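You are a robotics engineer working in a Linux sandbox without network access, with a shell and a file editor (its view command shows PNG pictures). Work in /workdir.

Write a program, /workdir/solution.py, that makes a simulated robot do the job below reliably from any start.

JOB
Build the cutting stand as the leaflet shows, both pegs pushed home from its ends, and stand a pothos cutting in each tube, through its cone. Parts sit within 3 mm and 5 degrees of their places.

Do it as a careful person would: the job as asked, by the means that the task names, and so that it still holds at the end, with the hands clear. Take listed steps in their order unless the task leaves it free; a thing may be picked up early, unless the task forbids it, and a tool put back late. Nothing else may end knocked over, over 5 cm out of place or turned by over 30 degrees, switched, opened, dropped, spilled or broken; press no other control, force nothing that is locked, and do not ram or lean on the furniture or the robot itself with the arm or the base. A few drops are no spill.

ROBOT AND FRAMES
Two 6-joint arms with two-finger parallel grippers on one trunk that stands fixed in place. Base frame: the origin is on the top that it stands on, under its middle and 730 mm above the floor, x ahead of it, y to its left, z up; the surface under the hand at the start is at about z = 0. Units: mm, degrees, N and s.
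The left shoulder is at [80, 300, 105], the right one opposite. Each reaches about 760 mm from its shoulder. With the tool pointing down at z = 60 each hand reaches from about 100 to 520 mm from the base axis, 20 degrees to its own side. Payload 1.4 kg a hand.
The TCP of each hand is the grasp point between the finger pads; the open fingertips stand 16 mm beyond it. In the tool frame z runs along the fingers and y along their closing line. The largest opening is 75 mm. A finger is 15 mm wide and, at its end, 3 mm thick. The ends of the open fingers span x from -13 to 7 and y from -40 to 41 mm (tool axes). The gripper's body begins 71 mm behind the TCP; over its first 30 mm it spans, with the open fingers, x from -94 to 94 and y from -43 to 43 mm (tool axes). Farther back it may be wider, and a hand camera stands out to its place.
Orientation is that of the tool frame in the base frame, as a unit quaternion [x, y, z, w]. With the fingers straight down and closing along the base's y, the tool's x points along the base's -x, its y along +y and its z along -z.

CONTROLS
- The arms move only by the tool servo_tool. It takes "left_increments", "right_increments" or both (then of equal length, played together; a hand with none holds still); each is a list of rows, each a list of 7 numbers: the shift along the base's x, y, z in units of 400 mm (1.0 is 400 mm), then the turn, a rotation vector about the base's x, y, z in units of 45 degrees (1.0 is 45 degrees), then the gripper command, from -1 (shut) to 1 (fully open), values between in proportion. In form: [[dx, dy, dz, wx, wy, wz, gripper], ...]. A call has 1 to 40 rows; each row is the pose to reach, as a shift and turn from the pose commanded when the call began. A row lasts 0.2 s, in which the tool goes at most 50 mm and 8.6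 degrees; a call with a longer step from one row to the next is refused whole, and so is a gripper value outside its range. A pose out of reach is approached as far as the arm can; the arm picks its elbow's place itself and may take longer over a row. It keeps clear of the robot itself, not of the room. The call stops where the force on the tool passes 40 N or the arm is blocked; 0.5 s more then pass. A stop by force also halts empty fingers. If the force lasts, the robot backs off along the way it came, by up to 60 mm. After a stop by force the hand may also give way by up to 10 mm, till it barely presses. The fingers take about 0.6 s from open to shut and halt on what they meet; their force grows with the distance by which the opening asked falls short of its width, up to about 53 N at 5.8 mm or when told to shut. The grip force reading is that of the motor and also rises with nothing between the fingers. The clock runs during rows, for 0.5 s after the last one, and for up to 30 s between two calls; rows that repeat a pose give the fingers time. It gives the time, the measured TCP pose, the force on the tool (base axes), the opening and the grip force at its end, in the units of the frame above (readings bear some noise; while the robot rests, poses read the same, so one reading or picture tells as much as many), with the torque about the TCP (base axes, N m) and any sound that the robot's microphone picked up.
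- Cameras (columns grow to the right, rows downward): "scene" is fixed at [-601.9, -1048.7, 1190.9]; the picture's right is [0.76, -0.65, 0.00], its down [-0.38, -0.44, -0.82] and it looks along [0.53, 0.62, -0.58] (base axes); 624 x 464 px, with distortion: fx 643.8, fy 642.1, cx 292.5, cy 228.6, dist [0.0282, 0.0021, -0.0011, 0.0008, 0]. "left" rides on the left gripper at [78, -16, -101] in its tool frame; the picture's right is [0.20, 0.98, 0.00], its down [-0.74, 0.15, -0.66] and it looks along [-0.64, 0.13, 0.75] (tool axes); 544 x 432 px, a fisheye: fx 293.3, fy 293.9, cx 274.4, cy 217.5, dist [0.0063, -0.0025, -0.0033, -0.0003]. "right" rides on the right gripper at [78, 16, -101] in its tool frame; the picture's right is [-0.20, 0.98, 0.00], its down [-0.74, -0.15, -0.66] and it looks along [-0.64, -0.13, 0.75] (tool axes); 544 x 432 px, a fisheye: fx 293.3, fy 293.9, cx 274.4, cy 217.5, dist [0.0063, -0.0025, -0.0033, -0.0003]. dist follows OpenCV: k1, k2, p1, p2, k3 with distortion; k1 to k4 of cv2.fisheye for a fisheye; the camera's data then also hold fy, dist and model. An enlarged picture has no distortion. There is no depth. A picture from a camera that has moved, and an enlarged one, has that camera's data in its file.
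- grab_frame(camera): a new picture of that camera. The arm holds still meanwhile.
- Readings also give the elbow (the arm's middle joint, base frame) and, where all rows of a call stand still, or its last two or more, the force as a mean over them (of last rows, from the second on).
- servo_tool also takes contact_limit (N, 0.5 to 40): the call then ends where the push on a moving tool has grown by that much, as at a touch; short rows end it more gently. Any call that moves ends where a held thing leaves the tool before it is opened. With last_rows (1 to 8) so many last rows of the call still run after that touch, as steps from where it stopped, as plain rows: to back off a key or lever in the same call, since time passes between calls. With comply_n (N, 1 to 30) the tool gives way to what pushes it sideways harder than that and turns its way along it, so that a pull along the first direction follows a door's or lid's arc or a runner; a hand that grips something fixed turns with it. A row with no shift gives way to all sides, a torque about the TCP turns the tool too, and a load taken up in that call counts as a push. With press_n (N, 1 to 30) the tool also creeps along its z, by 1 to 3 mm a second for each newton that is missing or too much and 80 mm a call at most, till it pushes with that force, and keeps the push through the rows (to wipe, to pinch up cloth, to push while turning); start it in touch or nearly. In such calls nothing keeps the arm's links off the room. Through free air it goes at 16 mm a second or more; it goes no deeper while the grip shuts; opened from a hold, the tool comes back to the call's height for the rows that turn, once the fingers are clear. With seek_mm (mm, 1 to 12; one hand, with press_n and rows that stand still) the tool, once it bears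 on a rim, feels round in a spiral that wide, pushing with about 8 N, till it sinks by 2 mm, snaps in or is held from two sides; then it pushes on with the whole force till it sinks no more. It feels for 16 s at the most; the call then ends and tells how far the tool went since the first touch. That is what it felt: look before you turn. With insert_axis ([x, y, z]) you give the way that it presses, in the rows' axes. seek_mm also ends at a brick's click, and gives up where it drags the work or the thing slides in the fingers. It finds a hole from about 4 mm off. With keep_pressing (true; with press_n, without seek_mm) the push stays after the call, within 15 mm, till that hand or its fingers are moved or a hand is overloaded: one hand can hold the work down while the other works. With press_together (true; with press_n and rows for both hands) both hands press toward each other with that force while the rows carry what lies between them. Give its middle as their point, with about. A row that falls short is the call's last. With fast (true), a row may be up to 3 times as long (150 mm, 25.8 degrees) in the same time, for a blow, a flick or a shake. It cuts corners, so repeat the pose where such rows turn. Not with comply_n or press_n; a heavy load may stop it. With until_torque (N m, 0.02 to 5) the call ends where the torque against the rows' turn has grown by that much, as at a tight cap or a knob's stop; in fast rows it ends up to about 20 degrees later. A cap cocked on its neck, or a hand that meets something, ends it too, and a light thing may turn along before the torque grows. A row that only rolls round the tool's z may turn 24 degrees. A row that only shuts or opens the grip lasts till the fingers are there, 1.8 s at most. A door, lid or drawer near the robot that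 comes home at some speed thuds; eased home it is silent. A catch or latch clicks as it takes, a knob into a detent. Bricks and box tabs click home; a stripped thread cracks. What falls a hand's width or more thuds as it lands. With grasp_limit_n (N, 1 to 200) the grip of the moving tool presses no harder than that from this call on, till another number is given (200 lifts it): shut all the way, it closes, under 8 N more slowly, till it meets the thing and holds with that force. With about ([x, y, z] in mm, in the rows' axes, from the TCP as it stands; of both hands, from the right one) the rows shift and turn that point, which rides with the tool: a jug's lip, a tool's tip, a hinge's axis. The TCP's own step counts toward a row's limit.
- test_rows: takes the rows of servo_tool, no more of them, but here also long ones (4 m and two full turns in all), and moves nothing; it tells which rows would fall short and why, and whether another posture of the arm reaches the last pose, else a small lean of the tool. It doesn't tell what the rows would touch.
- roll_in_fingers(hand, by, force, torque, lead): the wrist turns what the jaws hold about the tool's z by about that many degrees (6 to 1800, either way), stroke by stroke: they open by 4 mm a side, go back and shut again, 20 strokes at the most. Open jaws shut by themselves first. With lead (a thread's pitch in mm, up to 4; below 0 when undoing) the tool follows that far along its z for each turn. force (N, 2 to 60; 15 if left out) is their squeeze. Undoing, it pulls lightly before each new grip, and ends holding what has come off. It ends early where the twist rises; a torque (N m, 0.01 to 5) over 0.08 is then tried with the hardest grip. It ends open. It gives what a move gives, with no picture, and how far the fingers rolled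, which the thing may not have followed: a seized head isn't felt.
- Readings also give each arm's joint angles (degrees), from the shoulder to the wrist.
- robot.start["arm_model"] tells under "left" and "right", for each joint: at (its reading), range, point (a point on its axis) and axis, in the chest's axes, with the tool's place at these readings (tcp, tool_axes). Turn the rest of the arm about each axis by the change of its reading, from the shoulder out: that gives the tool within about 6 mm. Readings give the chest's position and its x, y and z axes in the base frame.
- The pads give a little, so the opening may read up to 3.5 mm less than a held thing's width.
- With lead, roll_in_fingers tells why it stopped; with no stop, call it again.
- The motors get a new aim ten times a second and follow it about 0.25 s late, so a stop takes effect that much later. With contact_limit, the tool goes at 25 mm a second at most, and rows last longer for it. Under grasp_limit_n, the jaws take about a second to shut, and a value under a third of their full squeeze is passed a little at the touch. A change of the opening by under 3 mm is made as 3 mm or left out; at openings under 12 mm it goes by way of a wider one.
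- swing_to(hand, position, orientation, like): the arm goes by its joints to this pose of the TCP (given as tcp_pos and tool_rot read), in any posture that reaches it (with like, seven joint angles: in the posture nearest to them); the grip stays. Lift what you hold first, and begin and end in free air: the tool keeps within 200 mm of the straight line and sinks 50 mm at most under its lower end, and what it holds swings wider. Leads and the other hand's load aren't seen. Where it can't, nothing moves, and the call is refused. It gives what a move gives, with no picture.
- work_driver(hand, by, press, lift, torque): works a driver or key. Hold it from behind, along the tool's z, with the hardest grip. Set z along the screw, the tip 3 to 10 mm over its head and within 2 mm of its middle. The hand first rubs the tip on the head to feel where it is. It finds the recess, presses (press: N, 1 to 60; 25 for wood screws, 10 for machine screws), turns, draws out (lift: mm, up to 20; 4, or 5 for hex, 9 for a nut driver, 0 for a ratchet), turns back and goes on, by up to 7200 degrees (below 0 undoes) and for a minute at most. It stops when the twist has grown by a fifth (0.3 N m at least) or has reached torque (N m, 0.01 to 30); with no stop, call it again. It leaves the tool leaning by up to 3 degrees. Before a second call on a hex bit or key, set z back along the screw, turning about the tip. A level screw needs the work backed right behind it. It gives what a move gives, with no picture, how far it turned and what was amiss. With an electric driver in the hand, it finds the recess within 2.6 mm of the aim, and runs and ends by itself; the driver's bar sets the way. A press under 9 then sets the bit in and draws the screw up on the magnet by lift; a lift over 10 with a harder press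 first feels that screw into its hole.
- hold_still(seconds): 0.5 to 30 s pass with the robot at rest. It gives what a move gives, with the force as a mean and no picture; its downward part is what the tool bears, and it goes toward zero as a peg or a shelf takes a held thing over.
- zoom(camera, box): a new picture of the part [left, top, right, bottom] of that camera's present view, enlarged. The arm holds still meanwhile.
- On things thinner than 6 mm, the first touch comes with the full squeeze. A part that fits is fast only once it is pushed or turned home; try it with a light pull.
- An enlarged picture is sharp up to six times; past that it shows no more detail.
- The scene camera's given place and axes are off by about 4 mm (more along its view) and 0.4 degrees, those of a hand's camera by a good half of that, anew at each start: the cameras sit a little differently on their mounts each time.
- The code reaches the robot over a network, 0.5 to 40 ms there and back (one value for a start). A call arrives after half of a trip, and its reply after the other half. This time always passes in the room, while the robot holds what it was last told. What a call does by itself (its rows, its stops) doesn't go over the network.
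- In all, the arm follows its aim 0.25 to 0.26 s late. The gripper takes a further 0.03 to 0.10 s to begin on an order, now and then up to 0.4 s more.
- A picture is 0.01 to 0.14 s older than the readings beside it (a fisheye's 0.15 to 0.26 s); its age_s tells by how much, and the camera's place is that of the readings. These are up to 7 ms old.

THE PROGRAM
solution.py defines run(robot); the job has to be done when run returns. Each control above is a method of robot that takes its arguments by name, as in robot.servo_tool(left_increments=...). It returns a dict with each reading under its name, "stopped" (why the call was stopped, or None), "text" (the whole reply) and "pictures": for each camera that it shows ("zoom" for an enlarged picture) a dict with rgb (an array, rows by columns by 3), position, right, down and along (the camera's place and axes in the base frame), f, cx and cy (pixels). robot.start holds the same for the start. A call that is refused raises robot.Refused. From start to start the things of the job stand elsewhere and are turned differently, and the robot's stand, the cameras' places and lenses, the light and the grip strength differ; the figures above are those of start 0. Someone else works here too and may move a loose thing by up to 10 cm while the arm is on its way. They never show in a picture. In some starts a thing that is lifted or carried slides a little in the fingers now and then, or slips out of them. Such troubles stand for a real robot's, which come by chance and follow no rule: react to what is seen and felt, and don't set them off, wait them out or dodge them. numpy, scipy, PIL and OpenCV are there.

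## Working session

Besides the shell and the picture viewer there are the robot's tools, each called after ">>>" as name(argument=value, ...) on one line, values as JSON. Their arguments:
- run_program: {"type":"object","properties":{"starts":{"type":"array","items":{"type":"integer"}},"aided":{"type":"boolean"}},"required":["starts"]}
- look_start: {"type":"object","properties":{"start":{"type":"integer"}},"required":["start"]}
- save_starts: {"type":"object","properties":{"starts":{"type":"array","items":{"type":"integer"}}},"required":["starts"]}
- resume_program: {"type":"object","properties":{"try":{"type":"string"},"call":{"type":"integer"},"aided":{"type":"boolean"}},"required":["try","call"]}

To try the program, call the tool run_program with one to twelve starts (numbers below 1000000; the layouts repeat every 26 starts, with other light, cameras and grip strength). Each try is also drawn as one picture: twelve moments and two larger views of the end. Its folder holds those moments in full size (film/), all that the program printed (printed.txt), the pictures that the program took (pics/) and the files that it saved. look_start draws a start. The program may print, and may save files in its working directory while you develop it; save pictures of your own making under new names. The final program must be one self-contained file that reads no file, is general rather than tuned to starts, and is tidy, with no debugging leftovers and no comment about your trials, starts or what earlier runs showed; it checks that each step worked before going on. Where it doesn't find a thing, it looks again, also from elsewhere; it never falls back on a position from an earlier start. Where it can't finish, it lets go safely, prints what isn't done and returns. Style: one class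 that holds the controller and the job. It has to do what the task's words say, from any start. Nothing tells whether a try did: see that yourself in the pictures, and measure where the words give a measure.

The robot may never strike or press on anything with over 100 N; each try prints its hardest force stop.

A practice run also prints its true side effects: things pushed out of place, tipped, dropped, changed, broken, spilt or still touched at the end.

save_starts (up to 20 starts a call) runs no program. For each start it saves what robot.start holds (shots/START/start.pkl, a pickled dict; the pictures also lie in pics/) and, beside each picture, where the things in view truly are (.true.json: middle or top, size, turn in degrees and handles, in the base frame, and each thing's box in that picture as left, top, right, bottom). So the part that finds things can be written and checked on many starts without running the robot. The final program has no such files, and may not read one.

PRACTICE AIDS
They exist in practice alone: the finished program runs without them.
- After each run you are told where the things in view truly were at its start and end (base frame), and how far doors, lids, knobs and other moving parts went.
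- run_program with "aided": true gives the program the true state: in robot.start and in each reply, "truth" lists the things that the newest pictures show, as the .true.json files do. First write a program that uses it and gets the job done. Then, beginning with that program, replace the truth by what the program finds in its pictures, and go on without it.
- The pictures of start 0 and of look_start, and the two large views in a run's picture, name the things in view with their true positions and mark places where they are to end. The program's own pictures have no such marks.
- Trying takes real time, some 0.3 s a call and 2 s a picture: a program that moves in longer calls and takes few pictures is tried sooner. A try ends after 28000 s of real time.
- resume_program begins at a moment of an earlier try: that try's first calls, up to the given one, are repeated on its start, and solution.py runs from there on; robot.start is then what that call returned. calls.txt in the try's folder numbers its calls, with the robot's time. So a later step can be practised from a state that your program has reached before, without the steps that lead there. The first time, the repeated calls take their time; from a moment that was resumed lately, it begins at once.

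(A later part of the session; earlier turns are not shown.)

```bash
cd /workdir; sed -n 860,1300p core.py
```

```text
        return [s for body, T in zip(bodies, links) for s in moved(body, T)]

    # ------------------------------------------------------------ where the things are

    def add(self, kind, T, host=None):
        self.serial += 1
        self.things.append(Record(serial=self.serial, kind=kind, T=T, host=host, seat=None, views=None, mishaps=0))
        return self.things[-1]

    def put(self, thing, T):
        """Notes a new pose for a thing and for all that sits in it."""
        for other in self.things:
            if other.host is thing:
                other.T = T @ inverse(thing.T) @ other.T
        thing.T = T

    def solids(self, things):
        return [s for t in things for s in moved(SHAPES[t.kind].solids, t.T)]

    def blockers(self, *without):
        return [s for t in self.things if t not in without for s in moved(SHAPES[t.kind].opaque, t.T, -0.6)]

    def obstacles(self, hand, without=(), other_posture=None):
        things = [t for t in self.things if t is not self.arms[hand].held and t not in without]
        return self.room + self.unknown + self.solids(things) + moved(self.arm_solids(OTHER[hand], a=other_posture), np.eye(4), 8)

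    # ------------------------------------------------------------ keeping clear

    def clearance(self, hand, a, obstacles, opening=None, load=None, floor=0.0, far=40.0):
        """For each posture, the least gap between the arm with its load and the table, the obstacles or itself."""
        if len(a) > 300:
            return np.concatenate([self.clearance(hand, half, obstacles, opening, load, floor, far) for half in np.array_split(a, 2)])
        if not len(a):
            return np.zeros(0)
        arm = self.arms[hand]
        links = frames(arm.foot, a)
        tip = hand_balls(hand, arm.opening if opening is None else opening)
        tip = tip if load is None else np.vstack([tip, load])
        bodies = LINK_BALLS[1:] + [tip]
        points = np.concatenate([apply(T, b[:, :3]) for T, b in zip(links[1:], bodies)], 1)
        radii = np.concatenate([b[:, 3] for b in bodies])
        gaps = np.minimum(points[..., 2] - radii - floor, far)
        for T, link in zip(links[:3], LINKS):
            local = apply(inverse(T) @ links[-1], tip[:, :3]).reshape(-1, 3)
            gap = np.min([distance(s, local) for s in link], 0).reshape(len(a), -1) - tip[:, 3] - 6
            gap[:, (tip[:, 2] < -90) & (tip[:, 0] < 0) & (link is LINKS[2])] = far
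            gaps[:, -len(tip):] = np.minimum(gaps[:, -len(tip):], gap)
        gaps, points, radii = gaps.ravel(), points.reshape(-1, 3), np.tile(radii, len(a))
        x, y, z = np.ascontiguousarray(points.T)
        reach = radii + far
        for s in obstacles:
            (cx, cy, cz), (ex, ey, ez) = s.T[:3, 3], abs(s.T[:3, :3]) @ s.half
            i = np.flatnonzero(abs(y - cy) < ey + reach)
            i = i[(abs(z[i] - cz) < ez + reach[i]) & (abs(x[i] - cx) < ex + reach[i])]
            if len(i):
                gaps[i] = np.minimum(gaps[i], distance(s, points[i]) - radii[i])
        return gaps.reshape(len(a), -1).min(1)

    def load(self, hand):
        arm = self.arms[hand]
        return balls(moved(SHAPES[arm.held.kind].solids, arm.grip), 9) if arm.held else None

    def travel_of(self, hand, a):
        """The length of each step of a chain of postures, at the part of the hand that goes farthest."""
        marks = apply(self.tool(hand, a), [(0, 0, 16), (90, 0, -105), (-95, 0, -170)])
        return norm(np.diff(marks, axis=0)).max(1)

    def between(self, hand, a, b, step=14):
        length = self.travel_of(hand, np.linspace(a, b, 6)).sum()
        return np.linspace(a, b, int(length / step) + 2)

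    def rising(self, hand, a, height):
        """Postures that take the TCP straight up, the hand leaning outward only as far as the joints ask."""
        T, out, lean = self.tool(hand, a), [a], 0.0
        sideways = turn('z', a[0])
        for z in np.arange(10, height + 9.9, 10):
            leans = lean + np.arange(0, 9)
            poses = shift(*T[:3, 3]) @ shift(z=z) @ sideways @ turn('y', -leans) @ inverse(sideways) @ shift(*-T[:3, 3]) @ T
            options = self.solve(hand, poses)
            fine = np.flatnonzero(self.slack(hand, options) >= min(5, self.slack(hand, a) - 0.5))
            if not len(fine):
                break
            lean = leans[fine[0]]
            out.append(options[fine[0]])
        return np.array(out)

    def find_way(self, hand, goal):
        """A chain of postures to the goal, clear of everything known, and its gaps; None if there is no way."""
        start, obstacles, load = self.joints(hand), self.obstacles(hand), self.load(hand)
        ends = self.clearance(hand, np.array([start, goal]), obstacles, load=load)
        if ends[1] < 1:
            return None
        ups = [self.rising(hand, a, 160) for a in (start, goal)]

        def drawn_in(a, share):
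            return a + share * (np.array([a[0], -15, 68, 68, 0, a[5]]) - a)

        def routes():
            yield [start, goal]
            for i, j in ((0, 5), (5, 0), (5, 5), (10, 10), (16, 16)):
                yield [*ups[0][:i + 1:2], *ups[1][:j + 1:2][::-1]]
            for s, t in ((0.3, 0.3), (0.6, 0.6), (1, 0.4), (0.4, 1), (1, 1)):
                yield [start, drawn_in(start, s), drawn_in(goal, t), goal]
            for _ in range(40):
                first, last = (up[:self.rng.integers(1, 18):2] for up in ups)
                vias = [drawn_in(a, self.rng.uniform(0.1, 1)) + self.rng.normal(size=6) * (12, 10, 10, 15, 20, 30) for a in (first[-1], last[-1])]
                yield [*first, *np.clip(vias, LOW + (8, 8, 35, 8, 8, 8), HIGH - 8), *last[::-1]]

        for margin, slope in ((30, 0.25), (14, 0.06)):
            for route in routes():
                a = np.vstack([start] + [self.between(hand, p, q)[1:] for p, q in zip(route, route[1:])])
                gone = np.r_[0, np.cumsum(self.travel_of(hand, a))]
                need = np.minimum(margin, np.minimum(ends[0] - 2 + slope * gone, ends[1] - 2 + slope * (gone[-1] - gone)))
                if (self.clearance(hand, a[1::4], obstacles, load=load) >= need[1::4]).all():
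                    gaps = self.clearance(hand, a, obstacles, load=load)
                    if (gaps >= need).all():
                        return a[1:], gaps[1:]
        return None

    # ------------------------------------------------------------ moving

    def rows(self, hand, aims):
        """The rows for aims given as motor angles; arm.spring is how far the last aim leads the motors."""
        arm = self.arms[hand]
        poses = frames(arm.nominal, np.vstack([arm.read + arm.spring, aims]))[-1]
        rows = np.c_[(poses[1:, :3, 3] - poses[0, :3, 3]) / 400, untwist(poses[1:] @ inverse(poses[0]))[:, 3:] / 45,
                     np.full(len(aims), 2 * arm.asked / FULL_OPENING - 1)]
        return {hand + '_increments': rows.tolist()}

    def command(self, hand, aims, **options):
        arm = self.arms[hand]
        aims = np.clip(aims, LOW - 1, HIGH + 1)
        self.take_reply(self.robot.servo_tool(**self.rows(hand, aims), **options))
        arm.spring = np.zeros(6) if self.reply['stopped'] else aims[-1] - arm.read
        return not self.reply['stopped']

    def take_reply(self, reply):
        self.reply = reply
        for hand, arm in self.arms.items():
            before, arm.read = arm.read, self.read_joints(hand)
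            arm.spring = arm.spring + before - arm.read
            arm.play = np.clip(arm.play - (arm.read[0] - before[0]) / arm.errors[PLAY], -1, 1)
            arm.opening = reply[hand + '_grip_width']
            if arm.held:
                arm.held.T = self.tool(hand) @ arm.grip

    def motor_angles(self, hand, a):
        return a - joint_errors(self.arms[hand].errors, a, self.payload(hand))

    def follow(self, hand, postures, speed):
        """Goes through a chain of postures, easing in and out, with the aims ahead by the friction."""
        arm = self.arms[hand]
        postures = np.vstack([self.joints(hand), postures])
        turns = norm(untwist(inverse(self.tool(hand, postures[:-1])) @ self.tool(hand, postures[1:]))[:, 3:])
        clock = np.r_[0, np.cumsum(np.maximum(self.travel_of(hand, postures) / speed, turns / 26) + 1e-6)]
        count = int(clock[-1] / 0.2) + 3
        pace = np.minimum(np.minimum(np.arange(1, count + 1), np.arange(count, 0, -1)), 3)
        times = np.r_[0, np.cumsum(pace)] / pace.sum() * clock[-1]
        a = self.motor_angles(hand, np.array([np.interp(times, clock, column) for column in postures.T]).T)
        lead, aims = np.clip(arm.spring, -FRICTION, FRICTION), []
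        for last, now in zip(a, a[1:]):
            lead = np.clip(lead + 3 * (now - last), -0.8 * FRICTION, 0.8 * FRICTION)
            aims.append(now + lead)
        return all(self.command(hand, np.array(aims[k:k + 40])) for k in range(0, count, 40))

    def go(self, hand, goal):
        """Goes to a posture, slowly where the way is narrow."""
        way = self.find_way(hand, goal)
        return way is not None and self.follow(hand, way[0], np.clip(5 * way[1], 45, 190))

    def reach(self, hand, poses):
        a = self.solve(hand, poses)
        if np.isnan(a).any():
            raise RuntimeError(f'the {hand} arm cannot reach that far')
        return a

    def glide(self, hand, T, speed=35):
        """Takes the tool to a pose on the straight way."""
        here = self.tool(hand)
        step = untwist(inverse(here) @ T)
        shares = np.linspace(0, 1, int(max(norm(step[:3]) / 4, norm(step[3:]) / 2)) + 2)[1:, None]
        return self.follow(hand, self.reach(hand, here @ twist(shares * step)), speed)

    def wiggle(self, hand, postures, strengths=GENTLE):
        """Goes through postures, one a row, with a shake that overcomes the friction of the joints and of a tight fit."""
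        shake = (strengths * (-1) ** np.arange(len(strengths)))[:, None] * SHAKE
        arrived = self.command(hand, self.motor_angles(hand, postures) + shake)
        self.arms[hand].play = 0.0
        return arrived

    def pressing(self, hand, poses, point, force):
        """The postures to aim at, so that the tool stays at these poses while a point of it presses with a force."""
        a = self.reach(hand, poses)
        levers = np.stack([apply(self.tool(hand, a + d), point) - apply(poses, point) for d in 0.01 * np.eye(6)], -2) / np.radians(10)
        return a + GIVE * (levers * np.asarray(force)[..., None, :]).sum(-1)

    def settle(self, hand, T, tolerance=1.2, points=((0, 0, 0),), tries=3):
        """Shakes the joints free of their friction, in free air, until these points of the tool are where the pose puts them."""
        arm = self.arms[hand]
        for _ in range(tries):
            self.wiggle(hand, self.reach(hand, T), FADING)
            arm.spring *= np.interp(abs(arm.spring), (0.2, 0.8), (0.65, 0.15))
            if norm(apply(self.tool(hand), points) - apply(T, points)).max() < tolerance:
                return True
        return False

    def set_fingers(self, hand, opening, **options):
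        arm = self.arms[hand]
        arm.asked = opening
        self.command(hand, np.tile(arm.read + arm.spring, (4, 1)), **options)

    def park(self, hand):
        return abs(self.joints(hand) - parked(hand)).max() < 4 or self.go(hand, parked(hand))

    # ------------------------------------------------------------ looking

    def look(self, camera, points=None, pad=10, frame=None):
        """An enlarged picture that holds the points."""
        lens = self.lenses[camera]
        size = np.array(lens['rgb'].shape[1::-1])
        C = self.scene_pose if camera == 'scene' else self.camera(camera)
        if frame is None:
            uv = lens_pixels(lens, apply(inverse(C), points))
            low, high = np.clip(uv.min(0) - pad, 0, size - 60), np.clip(uv.max(0) + pad, 60, size)
            grow = np.maximum(130 - (high - low), 0) / 2
            frame = np.r_[np.maximum(low - grow, 0), np.minimum(high + grow, size)]
        reply = self.robot.zoom(camera=camera, box=[int(v) for v in frame])
        blockers = [s for hand in SIDE for s in moved(self.arm_solids(hand, hand != camera), np.eye(4), 1 if hand == camera else 5)]
        return make_view(reply['pictures']['zoom'], C, blockers + POLE)

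    def in_sight(self, hand, a, points, blockers=(), frame=(15, 15, 529, 417)):
        """For each posture, which of the points the hand's camera would see."""
        arm = self.arms[hand]
        tool, C = self.tool(hand, a), self.camera(hand, a)
        uv = lens_pixels(self.lenses[hand], apply(inverse(C), points))
        seen = (uv > frame[:2]).all(-1) & (uv < frame[2:]).all(-1)
        local = apply(inverse(tool), points).reshape(-1, 3)
        seen &= ~hidden(arm.mount[:3, 3], local, hand_solids(hand, arm.opening, False)).reshape(seen.shape)
        links = frames(arm.foot, a)
        for k in np.flatnonzero(seen.any(1)) if blockers else ():
            body = moved(LINKS[0], links[0][k]) + moved(LINKS[1][:1], links[1][k])
            seen[k, seen[k]] = ~hidden(C[k, :3, 3], points[seen[k]], body + blockers)
        return seen

    def tour(self, hand, postures):
        """Goes to each of the postures in turn, the nearest first, and rests there."""
        if postures:
            self.park(OTHER[hand])
        while postures:
            here = self.joints(hand)
            if self.go(hand, postures.pop(int(np.argmin([abs(a - here).max() for a in postures])))):
                self.take_reply(self.robot.hold_still(seconds=0.5))
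                yield

    def scan(self, region, count, views):
        """So many more views that each spot of a region has been seen from above, and several times."""
        spots = grid(np.arange(max(region[0][0], 60), min(region[1][0], 730), 45),
                     np.arange(max(region[0][1], -820), min(region[1][1], 830), 45), (0, 100))

        def quality(C):
            sight = spots - C[..., None, :3, 3]
            return np.clip(-1.4 * unit(sight)[..., 2] - 0.2, 0, 1) * np.clip(450 / norm(sight), 0, 1)

        blockers, options, worth = POLE + self.blockers(), [], []
        for hand in SIDE:
            a = self.rng.uniform((-110, -45, 40, 20, -80, -140), (110, 50, 150, 130, 80, 140), (4000, 6)).clip(LOW + 5, HIGH - 5)
            a = a[(self.tool(hand, a)[:, 2, 3] > 150) & (self.camera(hand, a)[:, 2, 2] < -0.5)][:700]
            a = a[self.clearance(hand, a, self.obstacles(hand, other_posture=parked(OTHER[hand]))) > 30]
            options += [(hand, posture) for posture in a]
            worth.append(self.in_sight(hand, a, spots, blockers, WIDE) * quality(self.camera(hand, a)))
        worth, chosen = np.vstack(worth), []
        seen = sum((shows(v, spots, blockers) * quality(v.C) for v in views), np.zeros(len(spots)))
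        for _ in range(count):
            chosen.append((worth @ 0.15 ** seen).argmax())
            seen += worth[chosen[-1]]
            worth[chosen[-1]] = 0
        return [self.look(hand, frame=WIDE) for hand in SIDE
                for _ in self.tour(hand, [options[i][1] for i in chosen if options[i][0] == hand])]

    def close_views(self, hand, points, count, blockers, steep=50, near=170):
        """Close views of the points from different sides."""
        arm, middle, n = self.arms[hand], points.mean(0), 12000
        uniform = self.rng.uniform
        eye = shift(*middle) @ turn('z', uniform(0, 360, n)) @ turn('y', uniform(0, 90, n)) @ shift(z=uniform(near, near + 260, n))
        C = eye @ turn('x', 180) @ turn('z', uniform(0, 360, n)) @ turn('x', uniform(-32, -5, n)) @ turn('y', uniform(-28, 28, n))
        a = self.solve(hand, C @ inverse(arm.mount @ twist(arm.errors[MOUNT])))
        sight = C[:, :3, 3] - middle
        cost = norm(sight) / 100 + abs(np.degrees(np.arcsin(unit(sight)[:, 2])) - steep) / 15 + abs(a - self.joints(hand)).max(1) / 100
        i = np.flatnonzero((self.slack(hand, a) > 4) & (self.tool(hand, a)[:, 2, 3] > 70))
        i = i[np.argsort(cost[i])[:700]]
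        i = i[self.clearance(hand, a[i], self.obstacles(hand, other_posture=parked(OTHER[hand]))) > 30][:300]
        cost, chosen = cost[i] + 6 * (1 - self.in_sight(hand, a[i], points, blockers + POLE).mean(1)), []
        for _ in range(min(count, len(i))):
            chosen.append(i[cost.argmin()])
            cost = cost + 1.5 / (0.05 + norm(unit(sight[i]) - unit(sight[chosen[-1]]))) ** 1.5
        return [self.look(hand, points) for _ in self.tour(hand, list(a[chosen]))]

    # ------------------------------------------------------------ calibration

    def board_in_camera(self, hand, errors, read, play, board):
        arm = self.arms[hand]
        a = read + joint_errors(errors, read) + np.eye(6)[0] * play[..., None] * errors[PLAY]
        return inverse(frames(arm.nominal @ twist(errors[FOOT]), a)[-1] @ arm.mount @ twist(errors[MOUNT])) @ board

    def calibration_postures(self, hand, board, count):
        """Postures with the board in sight that together tell the most about the arm's errors."""
        arm = self.arms[hand]
        toward = np.degrees(np.arctan2(*(board - arm.nominal)[1::-1, 3]))
        a = self.rng.uniform((toward - 65, -35, 30, -30, -70, -105), (toward + 65, 65, 135, 80, 70, 105), (6000, 6))
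        a = a[(self.tool(hand, a)[:, 2, 3] > 140) & (self.tool(hand, a)[:, 0, 3] > 60)]
        marks = apply(board, grid(span(200, 100), (-48, 48), (24,)))
        a = a[self.in_sight(hand, a, marks).mean(1) > 0.75][:400]
        a = a[self.clearance(hand, a, self.obstacles(hand, other_posture=parked(OTHER[hand]))) > 30]
        seen = self.board_in_camera(hand, arm.errors, a, np.zeros(len(a)), board)
        J = np.stack([untwist(inverse(seen) @ self.board_in_camera(hand, arm.errors + d, a, np.zeros(len(a)), board))
                      for d in np.diag(ERROR_SPREAD) * 0.01], -1) * 100
        J /= np.array([0.4, 0.4, 0.6, 0.3, 0.1, 0.1])[:, None] * (0.3 + norm(seen[:, :3, 3]) / 400)[:, None, None]
        chosen, known = [], np.eye(len(ERROR_SPREAD))
        for _ in range(min(count, len(a))):
            gain = np.linalg.slogdet(np.eye(6) + J @ np.linalg.inv(known) @ np.swapaxes(J, 1, 2))[1]
            gain[chosen] = -9
            chosen.append(gain.argmax())
            known = known + J[chosen[-1]].T @ J[chosen[-1]]
        return list(a[chosen])

    def sight_board(self, hand, board, doubt):
        """Measures the board from where the hand's camera is, whose aim may be off by doubt degrees."""
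        arm, form = self.arms[hand], SHAPES['board']
        view = self.look(hand, apply(board, corners(form.solids)), 10 + 4 * doubt)
        turns = grid(*[span(doubt, max(doubt / 8, 0.5))] * 3)
        poses = view.C @ twist(np.c_[0 * turns, turns]) @ inverse(view.C) @ board
        found = best_fit([view], form, poses, match(view, form, board, poses, 6), (9, 9, 9, 3, 3, 3))
        if found.share < 0.7 or found.count < 80:
            return None
        doubts = np.linalg.inv(found.information / 0.5 ** 2 + 1e-4 * np.eye(6)) + np.diag([0.2, 0.2, 0.2, 0.25, 0.04, 0.04]) ** 2
        return Record(hand=hand, read=arm.read, play=arm.play, seen=inverse(view.C) @ found.T,
                      weight=np.linalg.cholesky(np.linalg.inv(doubts)).T)

    def adjust(self, sightings, guess):
        """Finds both arms' errors and the board's place from all sightings of the board."""
        n = len(ERROR_MEAN)
        spread = np.r_[ERROR_SPREAD, ERROR_SPREAD, 12, 12, 2]
        mean = np.r_[ERROR_MEAN, ERROR_MEAN, guess[:2, 3], yaw_of(guess)]
        groups = [(k, hand, {key: np.array([getattr(s, key) for s in sightings if s.hand == hand]) for key in ('read', 'play', 'seen', 'weight')})
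                  for k, hand in enumerate(SIDE) if any(s.hand == hand for s in sightings)]

        def misses(x):
            return np.concatenate([(g['weight'] @ untwist(inverse(g['seen']) @ self.board_in_camera(
                hand, x[k * n:k * n + n], g['read'], g['play'], flat(*x[-3:])))[..., None])[..., 0] for k, hand, g in groups])

        x = mean.copy()
        for scale in (100, 12, 5, 4):
            miss = misses(x)
            J = np.stack([(misses(x + d) - miss).ravel() for d in np.diag(spread) * 0.01], -1) * 100
            weight = np.repeat(1 / (1 + (norm(miss) / scale) ** 2), 6)
            x += spread * np.linalg.solve(J.T @ (J * weight[:, None]) + np.eye(len(x)), -J.T @ (weight * miss.ravel()) - (x - mean) / spread)
        for k, arm in enumerate(self.arms.values()):
            arm.errors = x[k * n:k * n + n]
            arm.foot = arm.nominal @ twist(arm.errors[FOOT])
        return flat(*x[-3:])

    def calibrate(self, guess):
        sightings, board = [], guess
        for hand in SIDE:
            mine = 0
            for _ in self.tour(hand, self.calibration_postures(hand, board, 12)):
                sighting = self.sight_board(hand, board, 7 if mine < 3 else 3)
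                if sighting:
                    sightings.append(sighting)
                    mine += 1
                    if mine in (3, 6):
                        board = self.adjust(sightings, guess)
            if mine < 5:
                raise RuntimeError(f'the {hand} camera could not find the base board')
        return self.adjust(sightings, guess)

    # ------------------------------------------------------------ finding things

    def first_sight_of_board(self):
        """The board as the scene camera shows it; the right arm bows aside in case it hides the board."""
        views, form = [], SHAPES['board']
        self.park('left')
        for posture in (parked('right'), (-95, 25, 60, 60, 0, 0), (-50, 30, 60, 45, 0, 0)):
            self.go('right', np.array(posture, float))
            views += [self.look('scene', grid((200, 580), (y - 230, y + 230), (0, 30)), 0) for y in (-300, 0, 300)]
            guesses = [(score, locate(views, form, T, 8, (8, 8, 8, 0.4, 0.4, 3))) for T, score in spot(views, form, TABLE, 4, [])]
            score, found = max(guesses, key=lambda guess: guess[0] * guess[1].share)
            if score > 0.55 and found.share > 0.7:
                break
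        return flat(*found.T[:2, 3], yaw_of(found.T))

    def missing(self, kind):
        return INVENTORY[kind][0] - sum(t.kind == kind for t in self.things)

    def greens(self, views, wanted=None):
        """The green in the views, without that of the known cuttings other than the wanted one."""
        cuttings = [t for t in self.things if t.kind == 'cutting']
        printed = [s for t in self.things if t.kind in ('leaflet', 'carton') for s in moved(SHAPES[t.kind].solids[:1], t.T, 3)]
        maps = green_maps(views, self.blockers(*cuttings), printed)
        for thing in cuttings:
            for view, chart in zip(views, maps) if thing is not wanted else ():
                erase_cutting(view, [chart], thing.T)
        return maps

    def sightings(self, kind, views, region, count):
        """The poses of things of a kind that the views show and that are not known yet."""
        (_, least_score, least_share), form, poses = INVENTORY[kind], SHAPES[kind], []
        if kind == 'cutting':
            return [T for T, score in spot_cuttings(views, self.greens(views), region, count, self.rng) if score > least_score]
        for T, score in spot(views, form, region, count + 4, self.blockers()):
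            middle, known = apply(T, form.solids[0].T[None, :3, 3]), [s for P in poses for s in moved(form.solids, P)]
            if len(poses) < count and score > least_score and all(distance(s, middle) > 5 for s in self.solids(self.things) + known):
                blockers = self.blockers()
                best = sorted(views, key=lambda v: -len(visible_edges(v, form, T, blockers)[0]))[:6]
                found = locate(best, form, T, 12 if kind in ('leaflet', 'carton') else 5, STANDING, blockers)
                if found.share > least_share:
                    poses.append(found.T)
        return poses

    def take_stock(self):
        """Looks over the table, from ever new sides, until nothing is missing."""
        views = []
        for count in (30, 10, 10):
            views += self.scan(TABLE, count, views)
            for kind in filter(self.missing, INVENTORY):
                for T in self.sightings(kind, views, TABLE, self.missing(kind)):
                    thing = self.add(kind, T)
                    for content, offset in IN_RACK if kind == 'rack' else ():
                        self.add(content, T @ offset, thing)
            if not self.missing('leaflet') and not self.missing('carton'):
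                self.unknown = self.unknown[:1]
            if not any(map(self.missing, INVENTORY)):
                break

    def survey(self):
        for hand in SIDE:
            self.follow(hand, self.rising(hand, self.joints(hand), 130)[1:], 100)
        self.board = self.add('board', self.calibrate(self.first_sight_of_board()))
        self.take_stock()
        self.unknown = self.unknown[1:]
        self.room = POLE + moved(WALL, shift(x=max(705, corners(self.solids(self.things))[:, 0].max())))
```

```bash
cd /workdir; sed -n 1300,1733p core.py
```

```text
        self.room = POLE + moved(WALL, shift(x=max(705, corners(self.solids(self.things))[:, 0].max())))

    # ------------------------------------------------------------ planning

    def access(self, hand, thing, part, T, turns, usable, rise, hosts, ignored=()):
        """For each grip: what it costs to hold the thing at T, or so turned, and to raise it; and how the open hand comes and goes."""
        grip, turned = grid(np.flatnonzero(usable), np.arange(len(turns))).T
        poses = T @ turns[turned] @ part.grips[grip]
        others = self.obstacles(hand, [thing, *hosts, *ignored], parked(OTHER[hand]))
        fingers = hand_balls(hand, part.opening)

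        def cost_at(poses):
            _, first, back = np.unique(poses.reshape(-1, 16).round(1) + 0, axis=0, return_index=True, return_inverse=True)
            a = self.solve(hand, poses[first])
            slack, cost = self.slack(hand, a), np.full(len(a), np.inf)
            i = np.flatnonzero((slack > 2.5) & (apply(poses[first], fingers[:, :3])[..., 2].min(1) > 1))
            i = i[self.clearance(hand, a[i], self.solids(hosts), part.opening, far=3) > 1]
            gap = self.clearance(hand, a[i], others, part.opening, floor=-20, far=20)
            cost[i] = np.where(gap > 3, 12 / np.maximum(gap, 1) + 8 / slack[i] + 0.01 * abs(a[i, 4]), np.inf)
            return cost[back.ravel()]

        def clear_of_thing(local):
            points = apply(local, fingers[:, :3]).reshape(-1, 3)
            gaps = np.min([distance(s, points) for s in SHAPES[thing.kind].solids], 0)
            return (gaps.reshape(len(local), -1) - fingers[:, 3]).min(1) > 1

        cost = np.zeros(len(poses))
        for height in np.linspace(0, rise, int(rise / 45) + 2):
            i = np.flatnonzero(np.isfinite(cost))
            cost[i] = np.maximum(cost[i], cost_at(shift(z=height) @ poses[i])) if len(i) else 0
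        ways = unit(np.array([0, 0.5, 1])[:, None, None] * (0, 0, 1) - np.array([1, 0.5, 0])[:, None, None] * poses[:, :3, 2])
        extra = np.tile(np.where(np.isfinite(cost), 0, np.inf), (3, 1))
        for way, trouble in zip(ways, extra):
            for back in (0, HOVER / 3, HOVER * 2 / 3, HOVER):
                i = np.flatnonzero(np.isfinite(trouble))
                if len(i):
                    away = shift(*(back * way[i]).T) @ poses[i]
                    trouble[i] += np.where(clear_of_thing(inverse(T @ turns[turned[i]]) @ away), cost_at(away) / 6 if back else 0, np.inf)
        cost += extra.min(0) + thing.mishaps * self.rng.uniform(0, 1, len(cost))
        out = Record(cost=np.full(len(usable), np.inf), turn=np.zeros((len(usable), 4, 4)), way=np.zeros((len(usable), 3)))
        order = np.argsort(-cost)
        out.cost[grip[order]], out.turn[grip[order]] = cost[order], turns[turned[order]]
        out.way[grip[order]] = ways[extra.argmin(0)[order], order]
        return out

    def usable(self, part, *ways):
        """For each hand, the grips that serve any of these ways; without ways, all."""
        return {hand: np.any([np.isfinite(w[hand].cost) for w in ways] or [np.ones(len(part.grips))], 0) for hand in SIDE}

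    def ways_to_take(self, thing, part, T, usable, ignored=()):
        hosts = [] if T is not thing.T or not thing.host else self.stand() if thing.host is self.board else [thing.host]
        return {hand: self.access(hand, thing, part, T, part.symmetry, usable[hand], part.lift, hosts, ignored) for hand in SIDE}

    def ways_to_seat(self, thing, part, seat, usable, ignored=()):
        turns = ANY_YAW if thing.kind == 'cutting' else part.symmetry
        way = ENTRIES[thing.kind]
        T = self.before_seat(thing.kind, seat, way.last)
        return {hand: self.access(hand, thing, part, T, turns, usable[hand], way.depth + 14, self.stand(), ignored) for hand in SIDE}

    def before_seat(self, kind, seat, gap, aside=np.eye(4)):
        """A part's pose on its way into a seat."""
        frame = ENTRIES[kind].frame
        return self.board.T @ seat @ frame @ shift(z=gap) @ aside @ inverse(frame)

    def best_move(self, thing, part, takes, leaves, seat=None, place=None):
        """The best hand and grip for both ends of a move; None if no grip serves both."""
        moves = []
        for hand in SIDE:
            take, leave = takes[hand], leaves[hand]
            cost = part.cost + take.cost + leave.cost
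            i = cost.argmin()
            moves.append(Record(cost=cost[i], hand=hand, thing=thing, part=part, grip=part.grips[i], take_turn=take.turn[i],
                                way_in=take.way[i], leave_turn=leave.turn[i], way_out=leave.way[i], seat=seat, place=place))
        move = min(moves, key=lambda m: m.cost)
        return move if np.isfinite(move.cost) else None

    def free_places(self, thing, count, apart=0):
        """Poses in which a thing could lie or stand on the bare table, the roomiest first, at least so far apart from the board."""
        n = 1500
        poses = flat(*self.rng.uniform((150, -660, 0), (580, 660, 360), (n, 3)).T) @ resting(thing.kind, thing.T)
        body = balls(SHAPES[thing.kind].solids, 14)
        points = apply(poses, body[:, :3]).reshape(-1, 3)
        feet = [s for arm in self.arms.values() for s in moved([drum(0, 100, 75)], arm.foot)]
        solids = self.room + feet + self.solids([t for t in self.things if t is not thing])
        solids += moved(SHAPES['board'].solids, self.board.T, apart)
        room = (np.min([distance(s, points) for s in solids], 0).reshape(n, -1) - body[:, 3]).min(1)
        far = norm(poses[:, :2, 3] - (330, 0 if not apart else thing.T[1, 3]))
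        order = np.argsort(far / 8 - np.minimum(room, 60) + self.rng.uniform(0, 25, n))
        return poses[order[room[order] > 15][:count]]

    def plan(self, thing, seat, ignored=(), relay=True):
        """The next move on a thing's way to its seat: there, or to a place from which a hand can take it there."""
        part = PARTS[thing.kind]
        takes = self.ways_to_take(thing, part, thing.T, self.usable(part), ignored)
        move = self.best_move(thing, part, takes, self.ways_to_seat(thing, part, seat, self.usable(part, takes), ignored), seat=seat)
        if move or not relay or not any(map(np.any, self.usable(part, takes).values())):
            return move
        leaves, moves = self.ways_to_seat(thing, part, seat, self.usable(part), ignored), []
        for T in self.free_places(thing, 40) if any(map(np.any, self.usable(part, leaves).values())) else ():
            halts = self.ways_to_take(thing, part, T, self.usable(part, takes, leaves), ignored)
            first, second = self.best_move(thing, part, takes, halts, place=T), self.best_move(thing, part, halts, leaves)
            if first and second:
                first.cost += second.cost
                moves.append(first)
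            if len(moves) == 3:
                break
        return min(moves, key=lambda m: m.cost, default=None)

    def plan_aside(self, thing):
        """A move that takes a thing to a roomy place away from the board."""
        for part in [PARTS[thing.kind]] + SPARE_GRIPS.get(thing.kind, []):
            takes, moves = self.ways_to_take(thing, part, thing.T, self.usable(part)), []
            for T in self.free_places(thing, 40, 50) if any(map(np.any, self.usable(part, takes).values())) else ():
                moves += filter(None, [self.best_move(thing, part, takes, self.ways_to_take(thing, part, T, self.usable(part, takes)), place=T)])
                if len(moves) == 4:
                    break
            if moves:
                return min(moves, key=lambda m: m.cost)
        return None

    def loose(self, *kinds):
        return [t for t in self.things if t.kind in kinds and t.seat is None]

    def gap(self, thing, solids):
        body = balls(self.solids([thing]), 5)
        return min((distance(s, body[:, :3]) - body[:, 3]).min() for s in solids)

    def lying_on(self, thing):
        """The loose cuttings that a thing would carry along if it were lifted."""
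        swept = [s for z in range(10, 130, 6) for s in moved(self.solids([thing]), shift(z=z))]
        return [t for t in self.loose('cutting') if t is not thing and self.gap(t, swept) < 2]

    def options(self, kind, seats):
        """Moves that bring a step forward, the most direct first; None for each that cannot be made."""
        things = sorted(self.loose(kind), key=lambda t: t.T[1, 3])
        seats = sorted(seats, key=lambda seat: (self.board.T @ seat)[1, 3])
        pairs = [(things[i], seats[j]) for i, j in sorted(np.ndindex(len(things), len(seats)),
                                                          key=lambda p: (things[p[0]].mishaps, abs(p[0] - p[1])))]
        for cutting in self.lying_on(self.board):
            yield self.measured(cutting) and self.plan_aside(cutting)
        for relay in (False, True):
            for thing, seat in pairs:
                yield not self.lying_on(thing) and self.measured(thing) and self.plan(thing, seat, relay=relay)
        for thing, seat in pairs:
            for cutting in self.lying_on(thing):
                yield self.measured(cutting) and (self.plan(cutting, seat) if kind == 'cutting' else self.plan_aside(cutting))
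        for thing, seat in pairs:
            near = self.solids([thing]) + moved(SHAPES[kind].solids, self.board.T @ seat)
            others = [t for t in self.loose('peg', 'tube', 'cone', 'cutting') if t is not thing and self.gap(t, near) < 110]
            others.sort(key=lambda t: self.gap(t, near))
            for ignored in [[t] for t in others] + [others] * (len(others) > 1):
                if self.plan(thing, seat, ignored):
                    yield from (self.measured(t) and self.plan_aside(t) for t in ignored)
        for thing in things:
            yield self.measured(thing) and self.plan_aside(thing)

    # ------------------------------------------------------------ checking by eye

    def measured(self, thing):
        """Measures a lying cutting from close by and from several sides, unless that has been done."""
        if thing.kind == 'cutting' and not thing.views:
            points = apply(thing.T, CUTTING_OUTLINE)
            hand = 'left' if points[:, 1].mean() > 0 else 'right'
            views = self.close_views(hand, points, 4, self.blockers(thing))
            T, score = fit_lying_cutting(views, self.greens(views, thing), thing.T, 5, self.rng)
            if score > 0.65:
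                thing.T, thing.views = T, views
            else:
                self.find_lost(thing)
        return thing.kind != 'cutting' or bool(thing.views)

    def find_again(self, hand, thing, doubt=7):
        """Looks at a thing from where the hand is and notes where exactly it stands."""
        view = self.look(hand, corners(self.solids([thing])), 18)
        if thing.kind == 'cutting':
            views = thing.views + [view, view]
            T, _ = fit_lying_cutting(views, self.greens(views, thing), thing.T, 1.5, self.rng)
            seen = greenness([view], self.greens([view], thing), T[None])[0] > 0.45
        else:
            found = locate([view], SHAPES[thing.kind], thing.T, doubt, LOOSE if thing.host else STANDING, self.blockers(thing))
            T, seen = found.T, found.share > 0.45 and found.count > 25
        if seen:
            self.put(thing, T)
        return seen

    def find_lost(self, thing):
        """Searches for a thing that is not where it was: first round that place, then all over the table."""
        thing = thing.host or thing
        group = [t for t in self.things if t is thing or t.host is thing]
        body = corners(self.solids(group))
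        for reach, rounds in ((130, (5, 6)), (2000, (25, 15))):
            region = np.maximum(body[:, :2].min(0) - reach, TABLE[0]) // CELL * CELL, np.minimum(body[:, :2].max(0) + reach, TABLE[1])
            height = body[:, 2].max() if reach < 200 else 110
            self.unknown.append(box((*np.mean(region, 0), height / 2), (*(region[1] - region[0]), height)))
            self.things = [t for t in self.things if t not in group]
            views, poses = [], []
            for count in rounds:
                views += self.scan(region, count, views)
                poses = poses or self.sightings(thing.kind, views, region, 1)
                if poses:
                    break
            self.things += group
            self.unknown.pop()
            if poses:
                self.put(thing, poses[0])
                thing.views = None
                return
        raise RuntimeError(f'the {thing.kind} cannot be found')

    def stand(self):
        return [self.board] + [t for t in self.things if t.seat is not None and t.kind != 'cutting']

    def find_stand(self, hand, seat, doubt=5):
        """Looks at the stand round a seat and notes where exactly it stands."""
        stand = [t for t in self.stand() if t.kind != 'tube']
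        form = joined([(SHAPES[t.kind], inverse(self.board.T) @ t.T) for t in stand])
        points = grid(np.clip(seat[0, 3] + np.array([-110, 110]), -200, 200), (-48, 48), (24, corners(form.solids)[:, 2].max()))
        view = self.look(hand, apply(self.board.T, points))
        found = locate([view], form, self.board.T, doubt, STANDING, self.blockers(*stand))
        if found.share > 0.5 and found.count > 60:
            self.put(self.board, found.T)
            return True
        return False

    def check_grip(self, hand, doubt=4):
        """Looks at what the hand holds and notes how it sits between the fingers."""
        arm, tool = self.arms[hand], self.tool(hand)
        thing = arm.held
        view = self.look(hand, corners(self.solids([thing])), 12)
        if thing.kind == 'cutting':
            pivot = axes(np.cross(tool[:3, 1], thing.T[:3, 2]), tool[:3, 1], thing.T[:3, 2], tool[:3, 3])
            T, score = fit_cutting([view], self.greens([view], thing), thing.T, pivot, np.array([2, 0.5, 4, 1, 5, 12]), self.rng)
            grip, seen = inverse(tool) @ T, score > 0.45
        else:
            found = locate_held(view, SHAPES[thing.kind], tool, arm.grip, doubt, self.blockers(thing))
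            grip, seen = found.T, found.share > 0.45 and found.count > 25
        if seen:
            arm.grip, thing.T = grip, tool @ grip
        return seen

    # ------------------------------------------------------------ handling

    def holds(self, move):
        return -4.5 < self.arms[move.hand].opening - move.part.width < 2.5

    def approach(self, move):
        """Brings the open hand round a thing; False if the thing is not there."""
        hand, thing = move.hand, move.thing

        def grasp(back=0):
            return shift(*(back * move.way_in)) @ thing.T @ move.take_turn @ move.grip

        self.park(OTHER[hand])
        self.set_fingers(hand, move.part.opening)
        if not self.go(hand, self.reach(hand, grasp(HOVER))):
            return False
        self.settle(hand, grasp(HOVER), tries=1)
        if not self.find_again(hand, thing):
            self.find_lost(thing)
            return False
        self.glide(hand, grasp(22))
        self.settle(hand, grasp(22), 1.2, tries=3)
        self.glide(hand, grasp(), 25)
        self.settle(hand, grasp(), 1.0, tries=2)
        return True

    def take(self, move):
        hand, thing, part = move.hand, move.thing, move.part
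        arm = self.arms[hand]
        if not self.approach(move):
            return False
        self.set_fingers(hand, part.closed, grasp_limit_n=part.force)
        if self.holds(move):
            off = untwist(inverse(self.tool(hand)) @ thing.T @ move.take_turn @ move.grip) * (1, 0, 1, 0, 1, 0)
            arm.held, arm.grip, thing.host, thing.views = thing, twist(off) @ inverse(move.grip), None, None
            self.glide(hand, shift(z=part.lift) @ self.tool(hand))
            if self.holds(move) and (self.check_grip(hand) or thing.kind != 'cutting'):
                return True
        self.let_go(hand, part.opening, move.way_in)
        self.find_lost(thing)
        return False

    def let_go(self, hand, opening, way):
        self.command(hand, np.tile(self.arms[hand].read, (2, 1)))
        self.arms[hand].held = None
        self.set_fingers(hand, opening)
        self.glide(hand, shift(*(HOVER * way)) @ self.tool(hand))

    def set_down(self, move):
        hand, arm = move.hand, self.arms[move.hand]

        def tool_at(height):
            return shift(z=height) @ move.place @ move.leave_turn @ inverse(arm.grip)

        if not self.go(hand, self.reach(hand, tool_at(move.part.lift))):
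            return False
        self.check_grip(hand)
        self.glide(hand, tool_at(12))
        self.settle(hand, tool_at(12), 2)
        self.glide(hand, tool_at(0 if move.thing.kind == 'cutting' else -2), 15)
        move.thing.T = move.place @ move.leave_turn
        self.let_go(hand, move.part.opening, move.way_out)
        return True

    def aim_at_seat(self, move, gap, x=0.0, y=0.0, tilt=0.0, push_x=0.0, push_y=0.0, push=0.0):
        """The postures for the held part so far short of its seat, so far aside and tilted, and so pushed; x and y run away from the wrist."""
        hand, kind, way = move.hand, move.thing.kind, ENTRIES[move.thing.kind]
        to_tool, frame = move.leave_turn @ inverse(self.arms[hand].grip), (self.board.T @ move.seat @ way.frame)[:3, :3]
        sx, sy = np.where((inverse(way.frame) @ move.leave_turn @ move.grip)[:2, 2] < 0, -1, 1)
        aside = shift(sx * x, sy * y) @ turn('y', sx * way.tilt[0] * tilt) @ turn('x', -sy * way.tilt[1] * tilt)
        force = np.stack(np.broadcast_arrays(sx * push_x, sy * push_y, -push), -1) @ frame.T
        return self.pressing(hand, self.before_seat(kind, move.seat, gap, aside) @ to_tool, apply(inverse(to_tool), way.foot).mean(0), force)

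    def left_to_go(self, move):
        """How far the held part is short of its seat."""
        way, seated = ENTRIES[move.thing.kind], self.board.T @ move.seat
        off = apply(inverse(seated) @ move.thing.T @ inverse(move.leave_turn), way.foot) - way.foot
        return (off @ way.frame[:3, 2]).max()

    def feel_in(self, move, error=(0, 0)):
        """Sets the held part on the rim of its seat and slides it to where it drops in."""
        hand, way = move.hand, ENTRIES[move.thing.kind]
        (x, y), rim = np.array(error) - way.offset, way.depth
        foot = apply(self.arms[hand].grip @ inverse(move.leave_turn), way.foot)
        self.settle(hand, self.tool(hand, self.aim_at_seat(move, rim + 10, x, y, 1)), 1.2, foot)
        path = [(rim + 10, x, y, 1, 0, 0, 0), (rim - 1, x, y, 1, 0, 0, 0)]
        if way.offset[0]:
            path += [(rim - 1, x, y, 1, 0, 0, way.push), (rim - 1, 2, y, 1, 2, 0, way.push), (rim - 2, 0, y, 1, -0.8, 0, way.push)]
        if way.offset[1]:
            path += [(rim - 2, 0, y, 1, 0, 0, way.push), (rim - 3, 0, 2, 1, 0, 1.5, way.push)]
        path += [(rim - 6, 0, 0, 0.3, 0, 0, way.push / 2)]
        self.follow(hand, self.aim_at_seat(move, *np.transpose(path)), 28)
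        self.left_to_go(move)
        self.wiggle(hand, self.aim_at_seat(move, rim - 7, push=way.push / 2))
        return self.left_to_go(move) < rim - 4

    def push_in(self, move):
        """Works a part that has found its seat in all the way, with more force where it sticks."""
        hand, way = move.hand, ENTRIES[move.thing.kind]
        gaps = np.linspace(way.depth - 7, way.last, int(np.ceil((way.depth - 7 - way.last) / 20)) + 1)
        for start, goal in zip(gaps, gaps[1:]):
            self.wiggle(hand, self.aim_at_seat(move, np.linspace(start, goal, len(GENTLE))))
            for push in way.push * np.array([1, 2, 4]):
                if self.left_to_go(move) > goal + (4 if goal > way.last else 1.5) or (goal == 0 and push == way.push):
                    self.wiggle(hand, self.aim_at_seat(move, max(goal, self.left_to_go(move) - 3), push=push))
            if move.thing.kind == 'rail':
                self.check_grip(hand)
            if self.left_to_go(move) > goal + (6 if goal > way.last else 3):
                return False
        return True

    def insert(self, move):
        hand, kind = move.hand, move.thing.kind
        hover = ENTRIES[kind].depth + 12
        for attempt in range(6):
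            above = shift(z=14 * (kind in ('rail', 'peg'))) @ self.tool(hand, self.aim_at_seat(move, hover))
            lookouts = [shift(*y * self.board.T[:3, 1]) @ above for y in ((-65, 65, -45, 45) if kind == 'rail' else (0,))]
            lookout = next((T for T in lookouts if self.slack(hand, self.solve(hand, T)) > 1 and self.go(hand, self.solve(hand, T))), None)
            if lookout is None:
                return False
            self.settle(hand, lookout, tries=1)
            if not self.holds(move) or not self.check_grip(hand, 6) or not self.find_stand(hand, move.seat):
                return False
            if kind in ('rail', 'peg'):
                self.follow(hand, np.array([self.reach(hand, above), self.aim_at_seat(move, hover)]), 40)
            if self.feel_in(move, self.rng.normal(size=2) * min(attempt / 2, 1.2)) and self.push_in(move):
                return True
            self.follow(hand, self.aim_at_seat(move, np.linspace(self.left_to_go(move), hover, 6)), 25)
        return False

    def mount(self, move):
        hand, thing = move.hand, move.thing
        if not self.insert(move):
            raise RuntimeError(f'the {thing.kind} does not go into its seat')
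        thing.T = self.before_seat(thing.kind, move.seat, ENTRIES[thing.kind].last) @ move.leave_turn
        self.let_go(hand, move.part.opening, move.way_out)
        self.settle(hand, self.tool(hand), tries=1)
        self.find_stand(hand, move.seat)
        thing.host = self.board
        if thing.kind != 'cutting':
            self.find_again(hand, thing, 4)
        thing.seat, thing.T = move.seat, self.before_seat(thing.kind, move.seat, ENTRIES[thing.kind].last) @ move.leave_turn
        if thing.kind == 'peg':
            self.squeeze_home(thing)
        return True

    def squeeze_home(self, peg):
        home = self.board.T @ peg.seat
        ways = {hand: self.access(hand, peg, SQUEEZE, home, SQUEEZE.symmetry, self.usable(SQUEEZE)[hand], 10, self.stand()) for hand in SIDE}
        move = self.best_move(peg, SQUEEZE, ways, ways)
        if not move:
            raise RuntimeError('no hand can squeeze the peg home')
        hand = move.hand

        def grasp(back=0):
            return shift(*np.multiply.outer(move.way_in, back)) @ self.board.T @ peg.seat @ move.grip

        self.park(OTHER[hand])
        self.set_fingers(hand, SQUEEZE.opening)
        self.go(hand, self.reach(hand, grasp(HOVER)))
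        self.settle(hand, grasp(HOVER), tries=1)
        self.find_stand(hand, peg.seat)
        self.glide(hand, grasp(8))
        self.settle(hand, grasp(8), 1.0)
        self.wiggle(hand, self.reach(hand, grasp(np.linspace(8, 0, len(GENTLE)))))
        self.set_fingers(hand, 0, grasp_limit_n=200)
        self.let_go(hand, SQUEEZE.opening, move.way_in)
        peg.T = self.board.T @ peg.seat
        self.settle(hand, self.tool(hand), tries=1)
        self.find_stand(hand, peg.seat)
        self.find_again(hand, peg)
        peg.T = self.board.T @ peg.seat

    # ------------------------------------------------------------ the job

    def free_seats(self, kind, seats):
        return [seat for seat in seats if not any(t.kind == kind and np.array_equal(t.seat, seat) for t in self.things)]

    def step(self, kind, seats):
        for _ in range(6 * len(seats) + 10):
            if not self.free_seats(kind, seats):
                return
            move = next(filter(None, self.options(kind, self.free_seats(kind, seats))), None)
            if not move:
                raise RuntimeError(f'no {kind} can be brought to its seat')
            if not (self.take(move) and (self.set_down(move) if move.seat is None else self.mount(move))):
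                move.thing.mishaps += 1
        raise RuntimeError(f'the {kind} would not go into its seat')

    def build(self):
        for kind, seats in STEPS:
            self.step(kind, seats)
        for hand in SIDE:
            self.park(hand)
```

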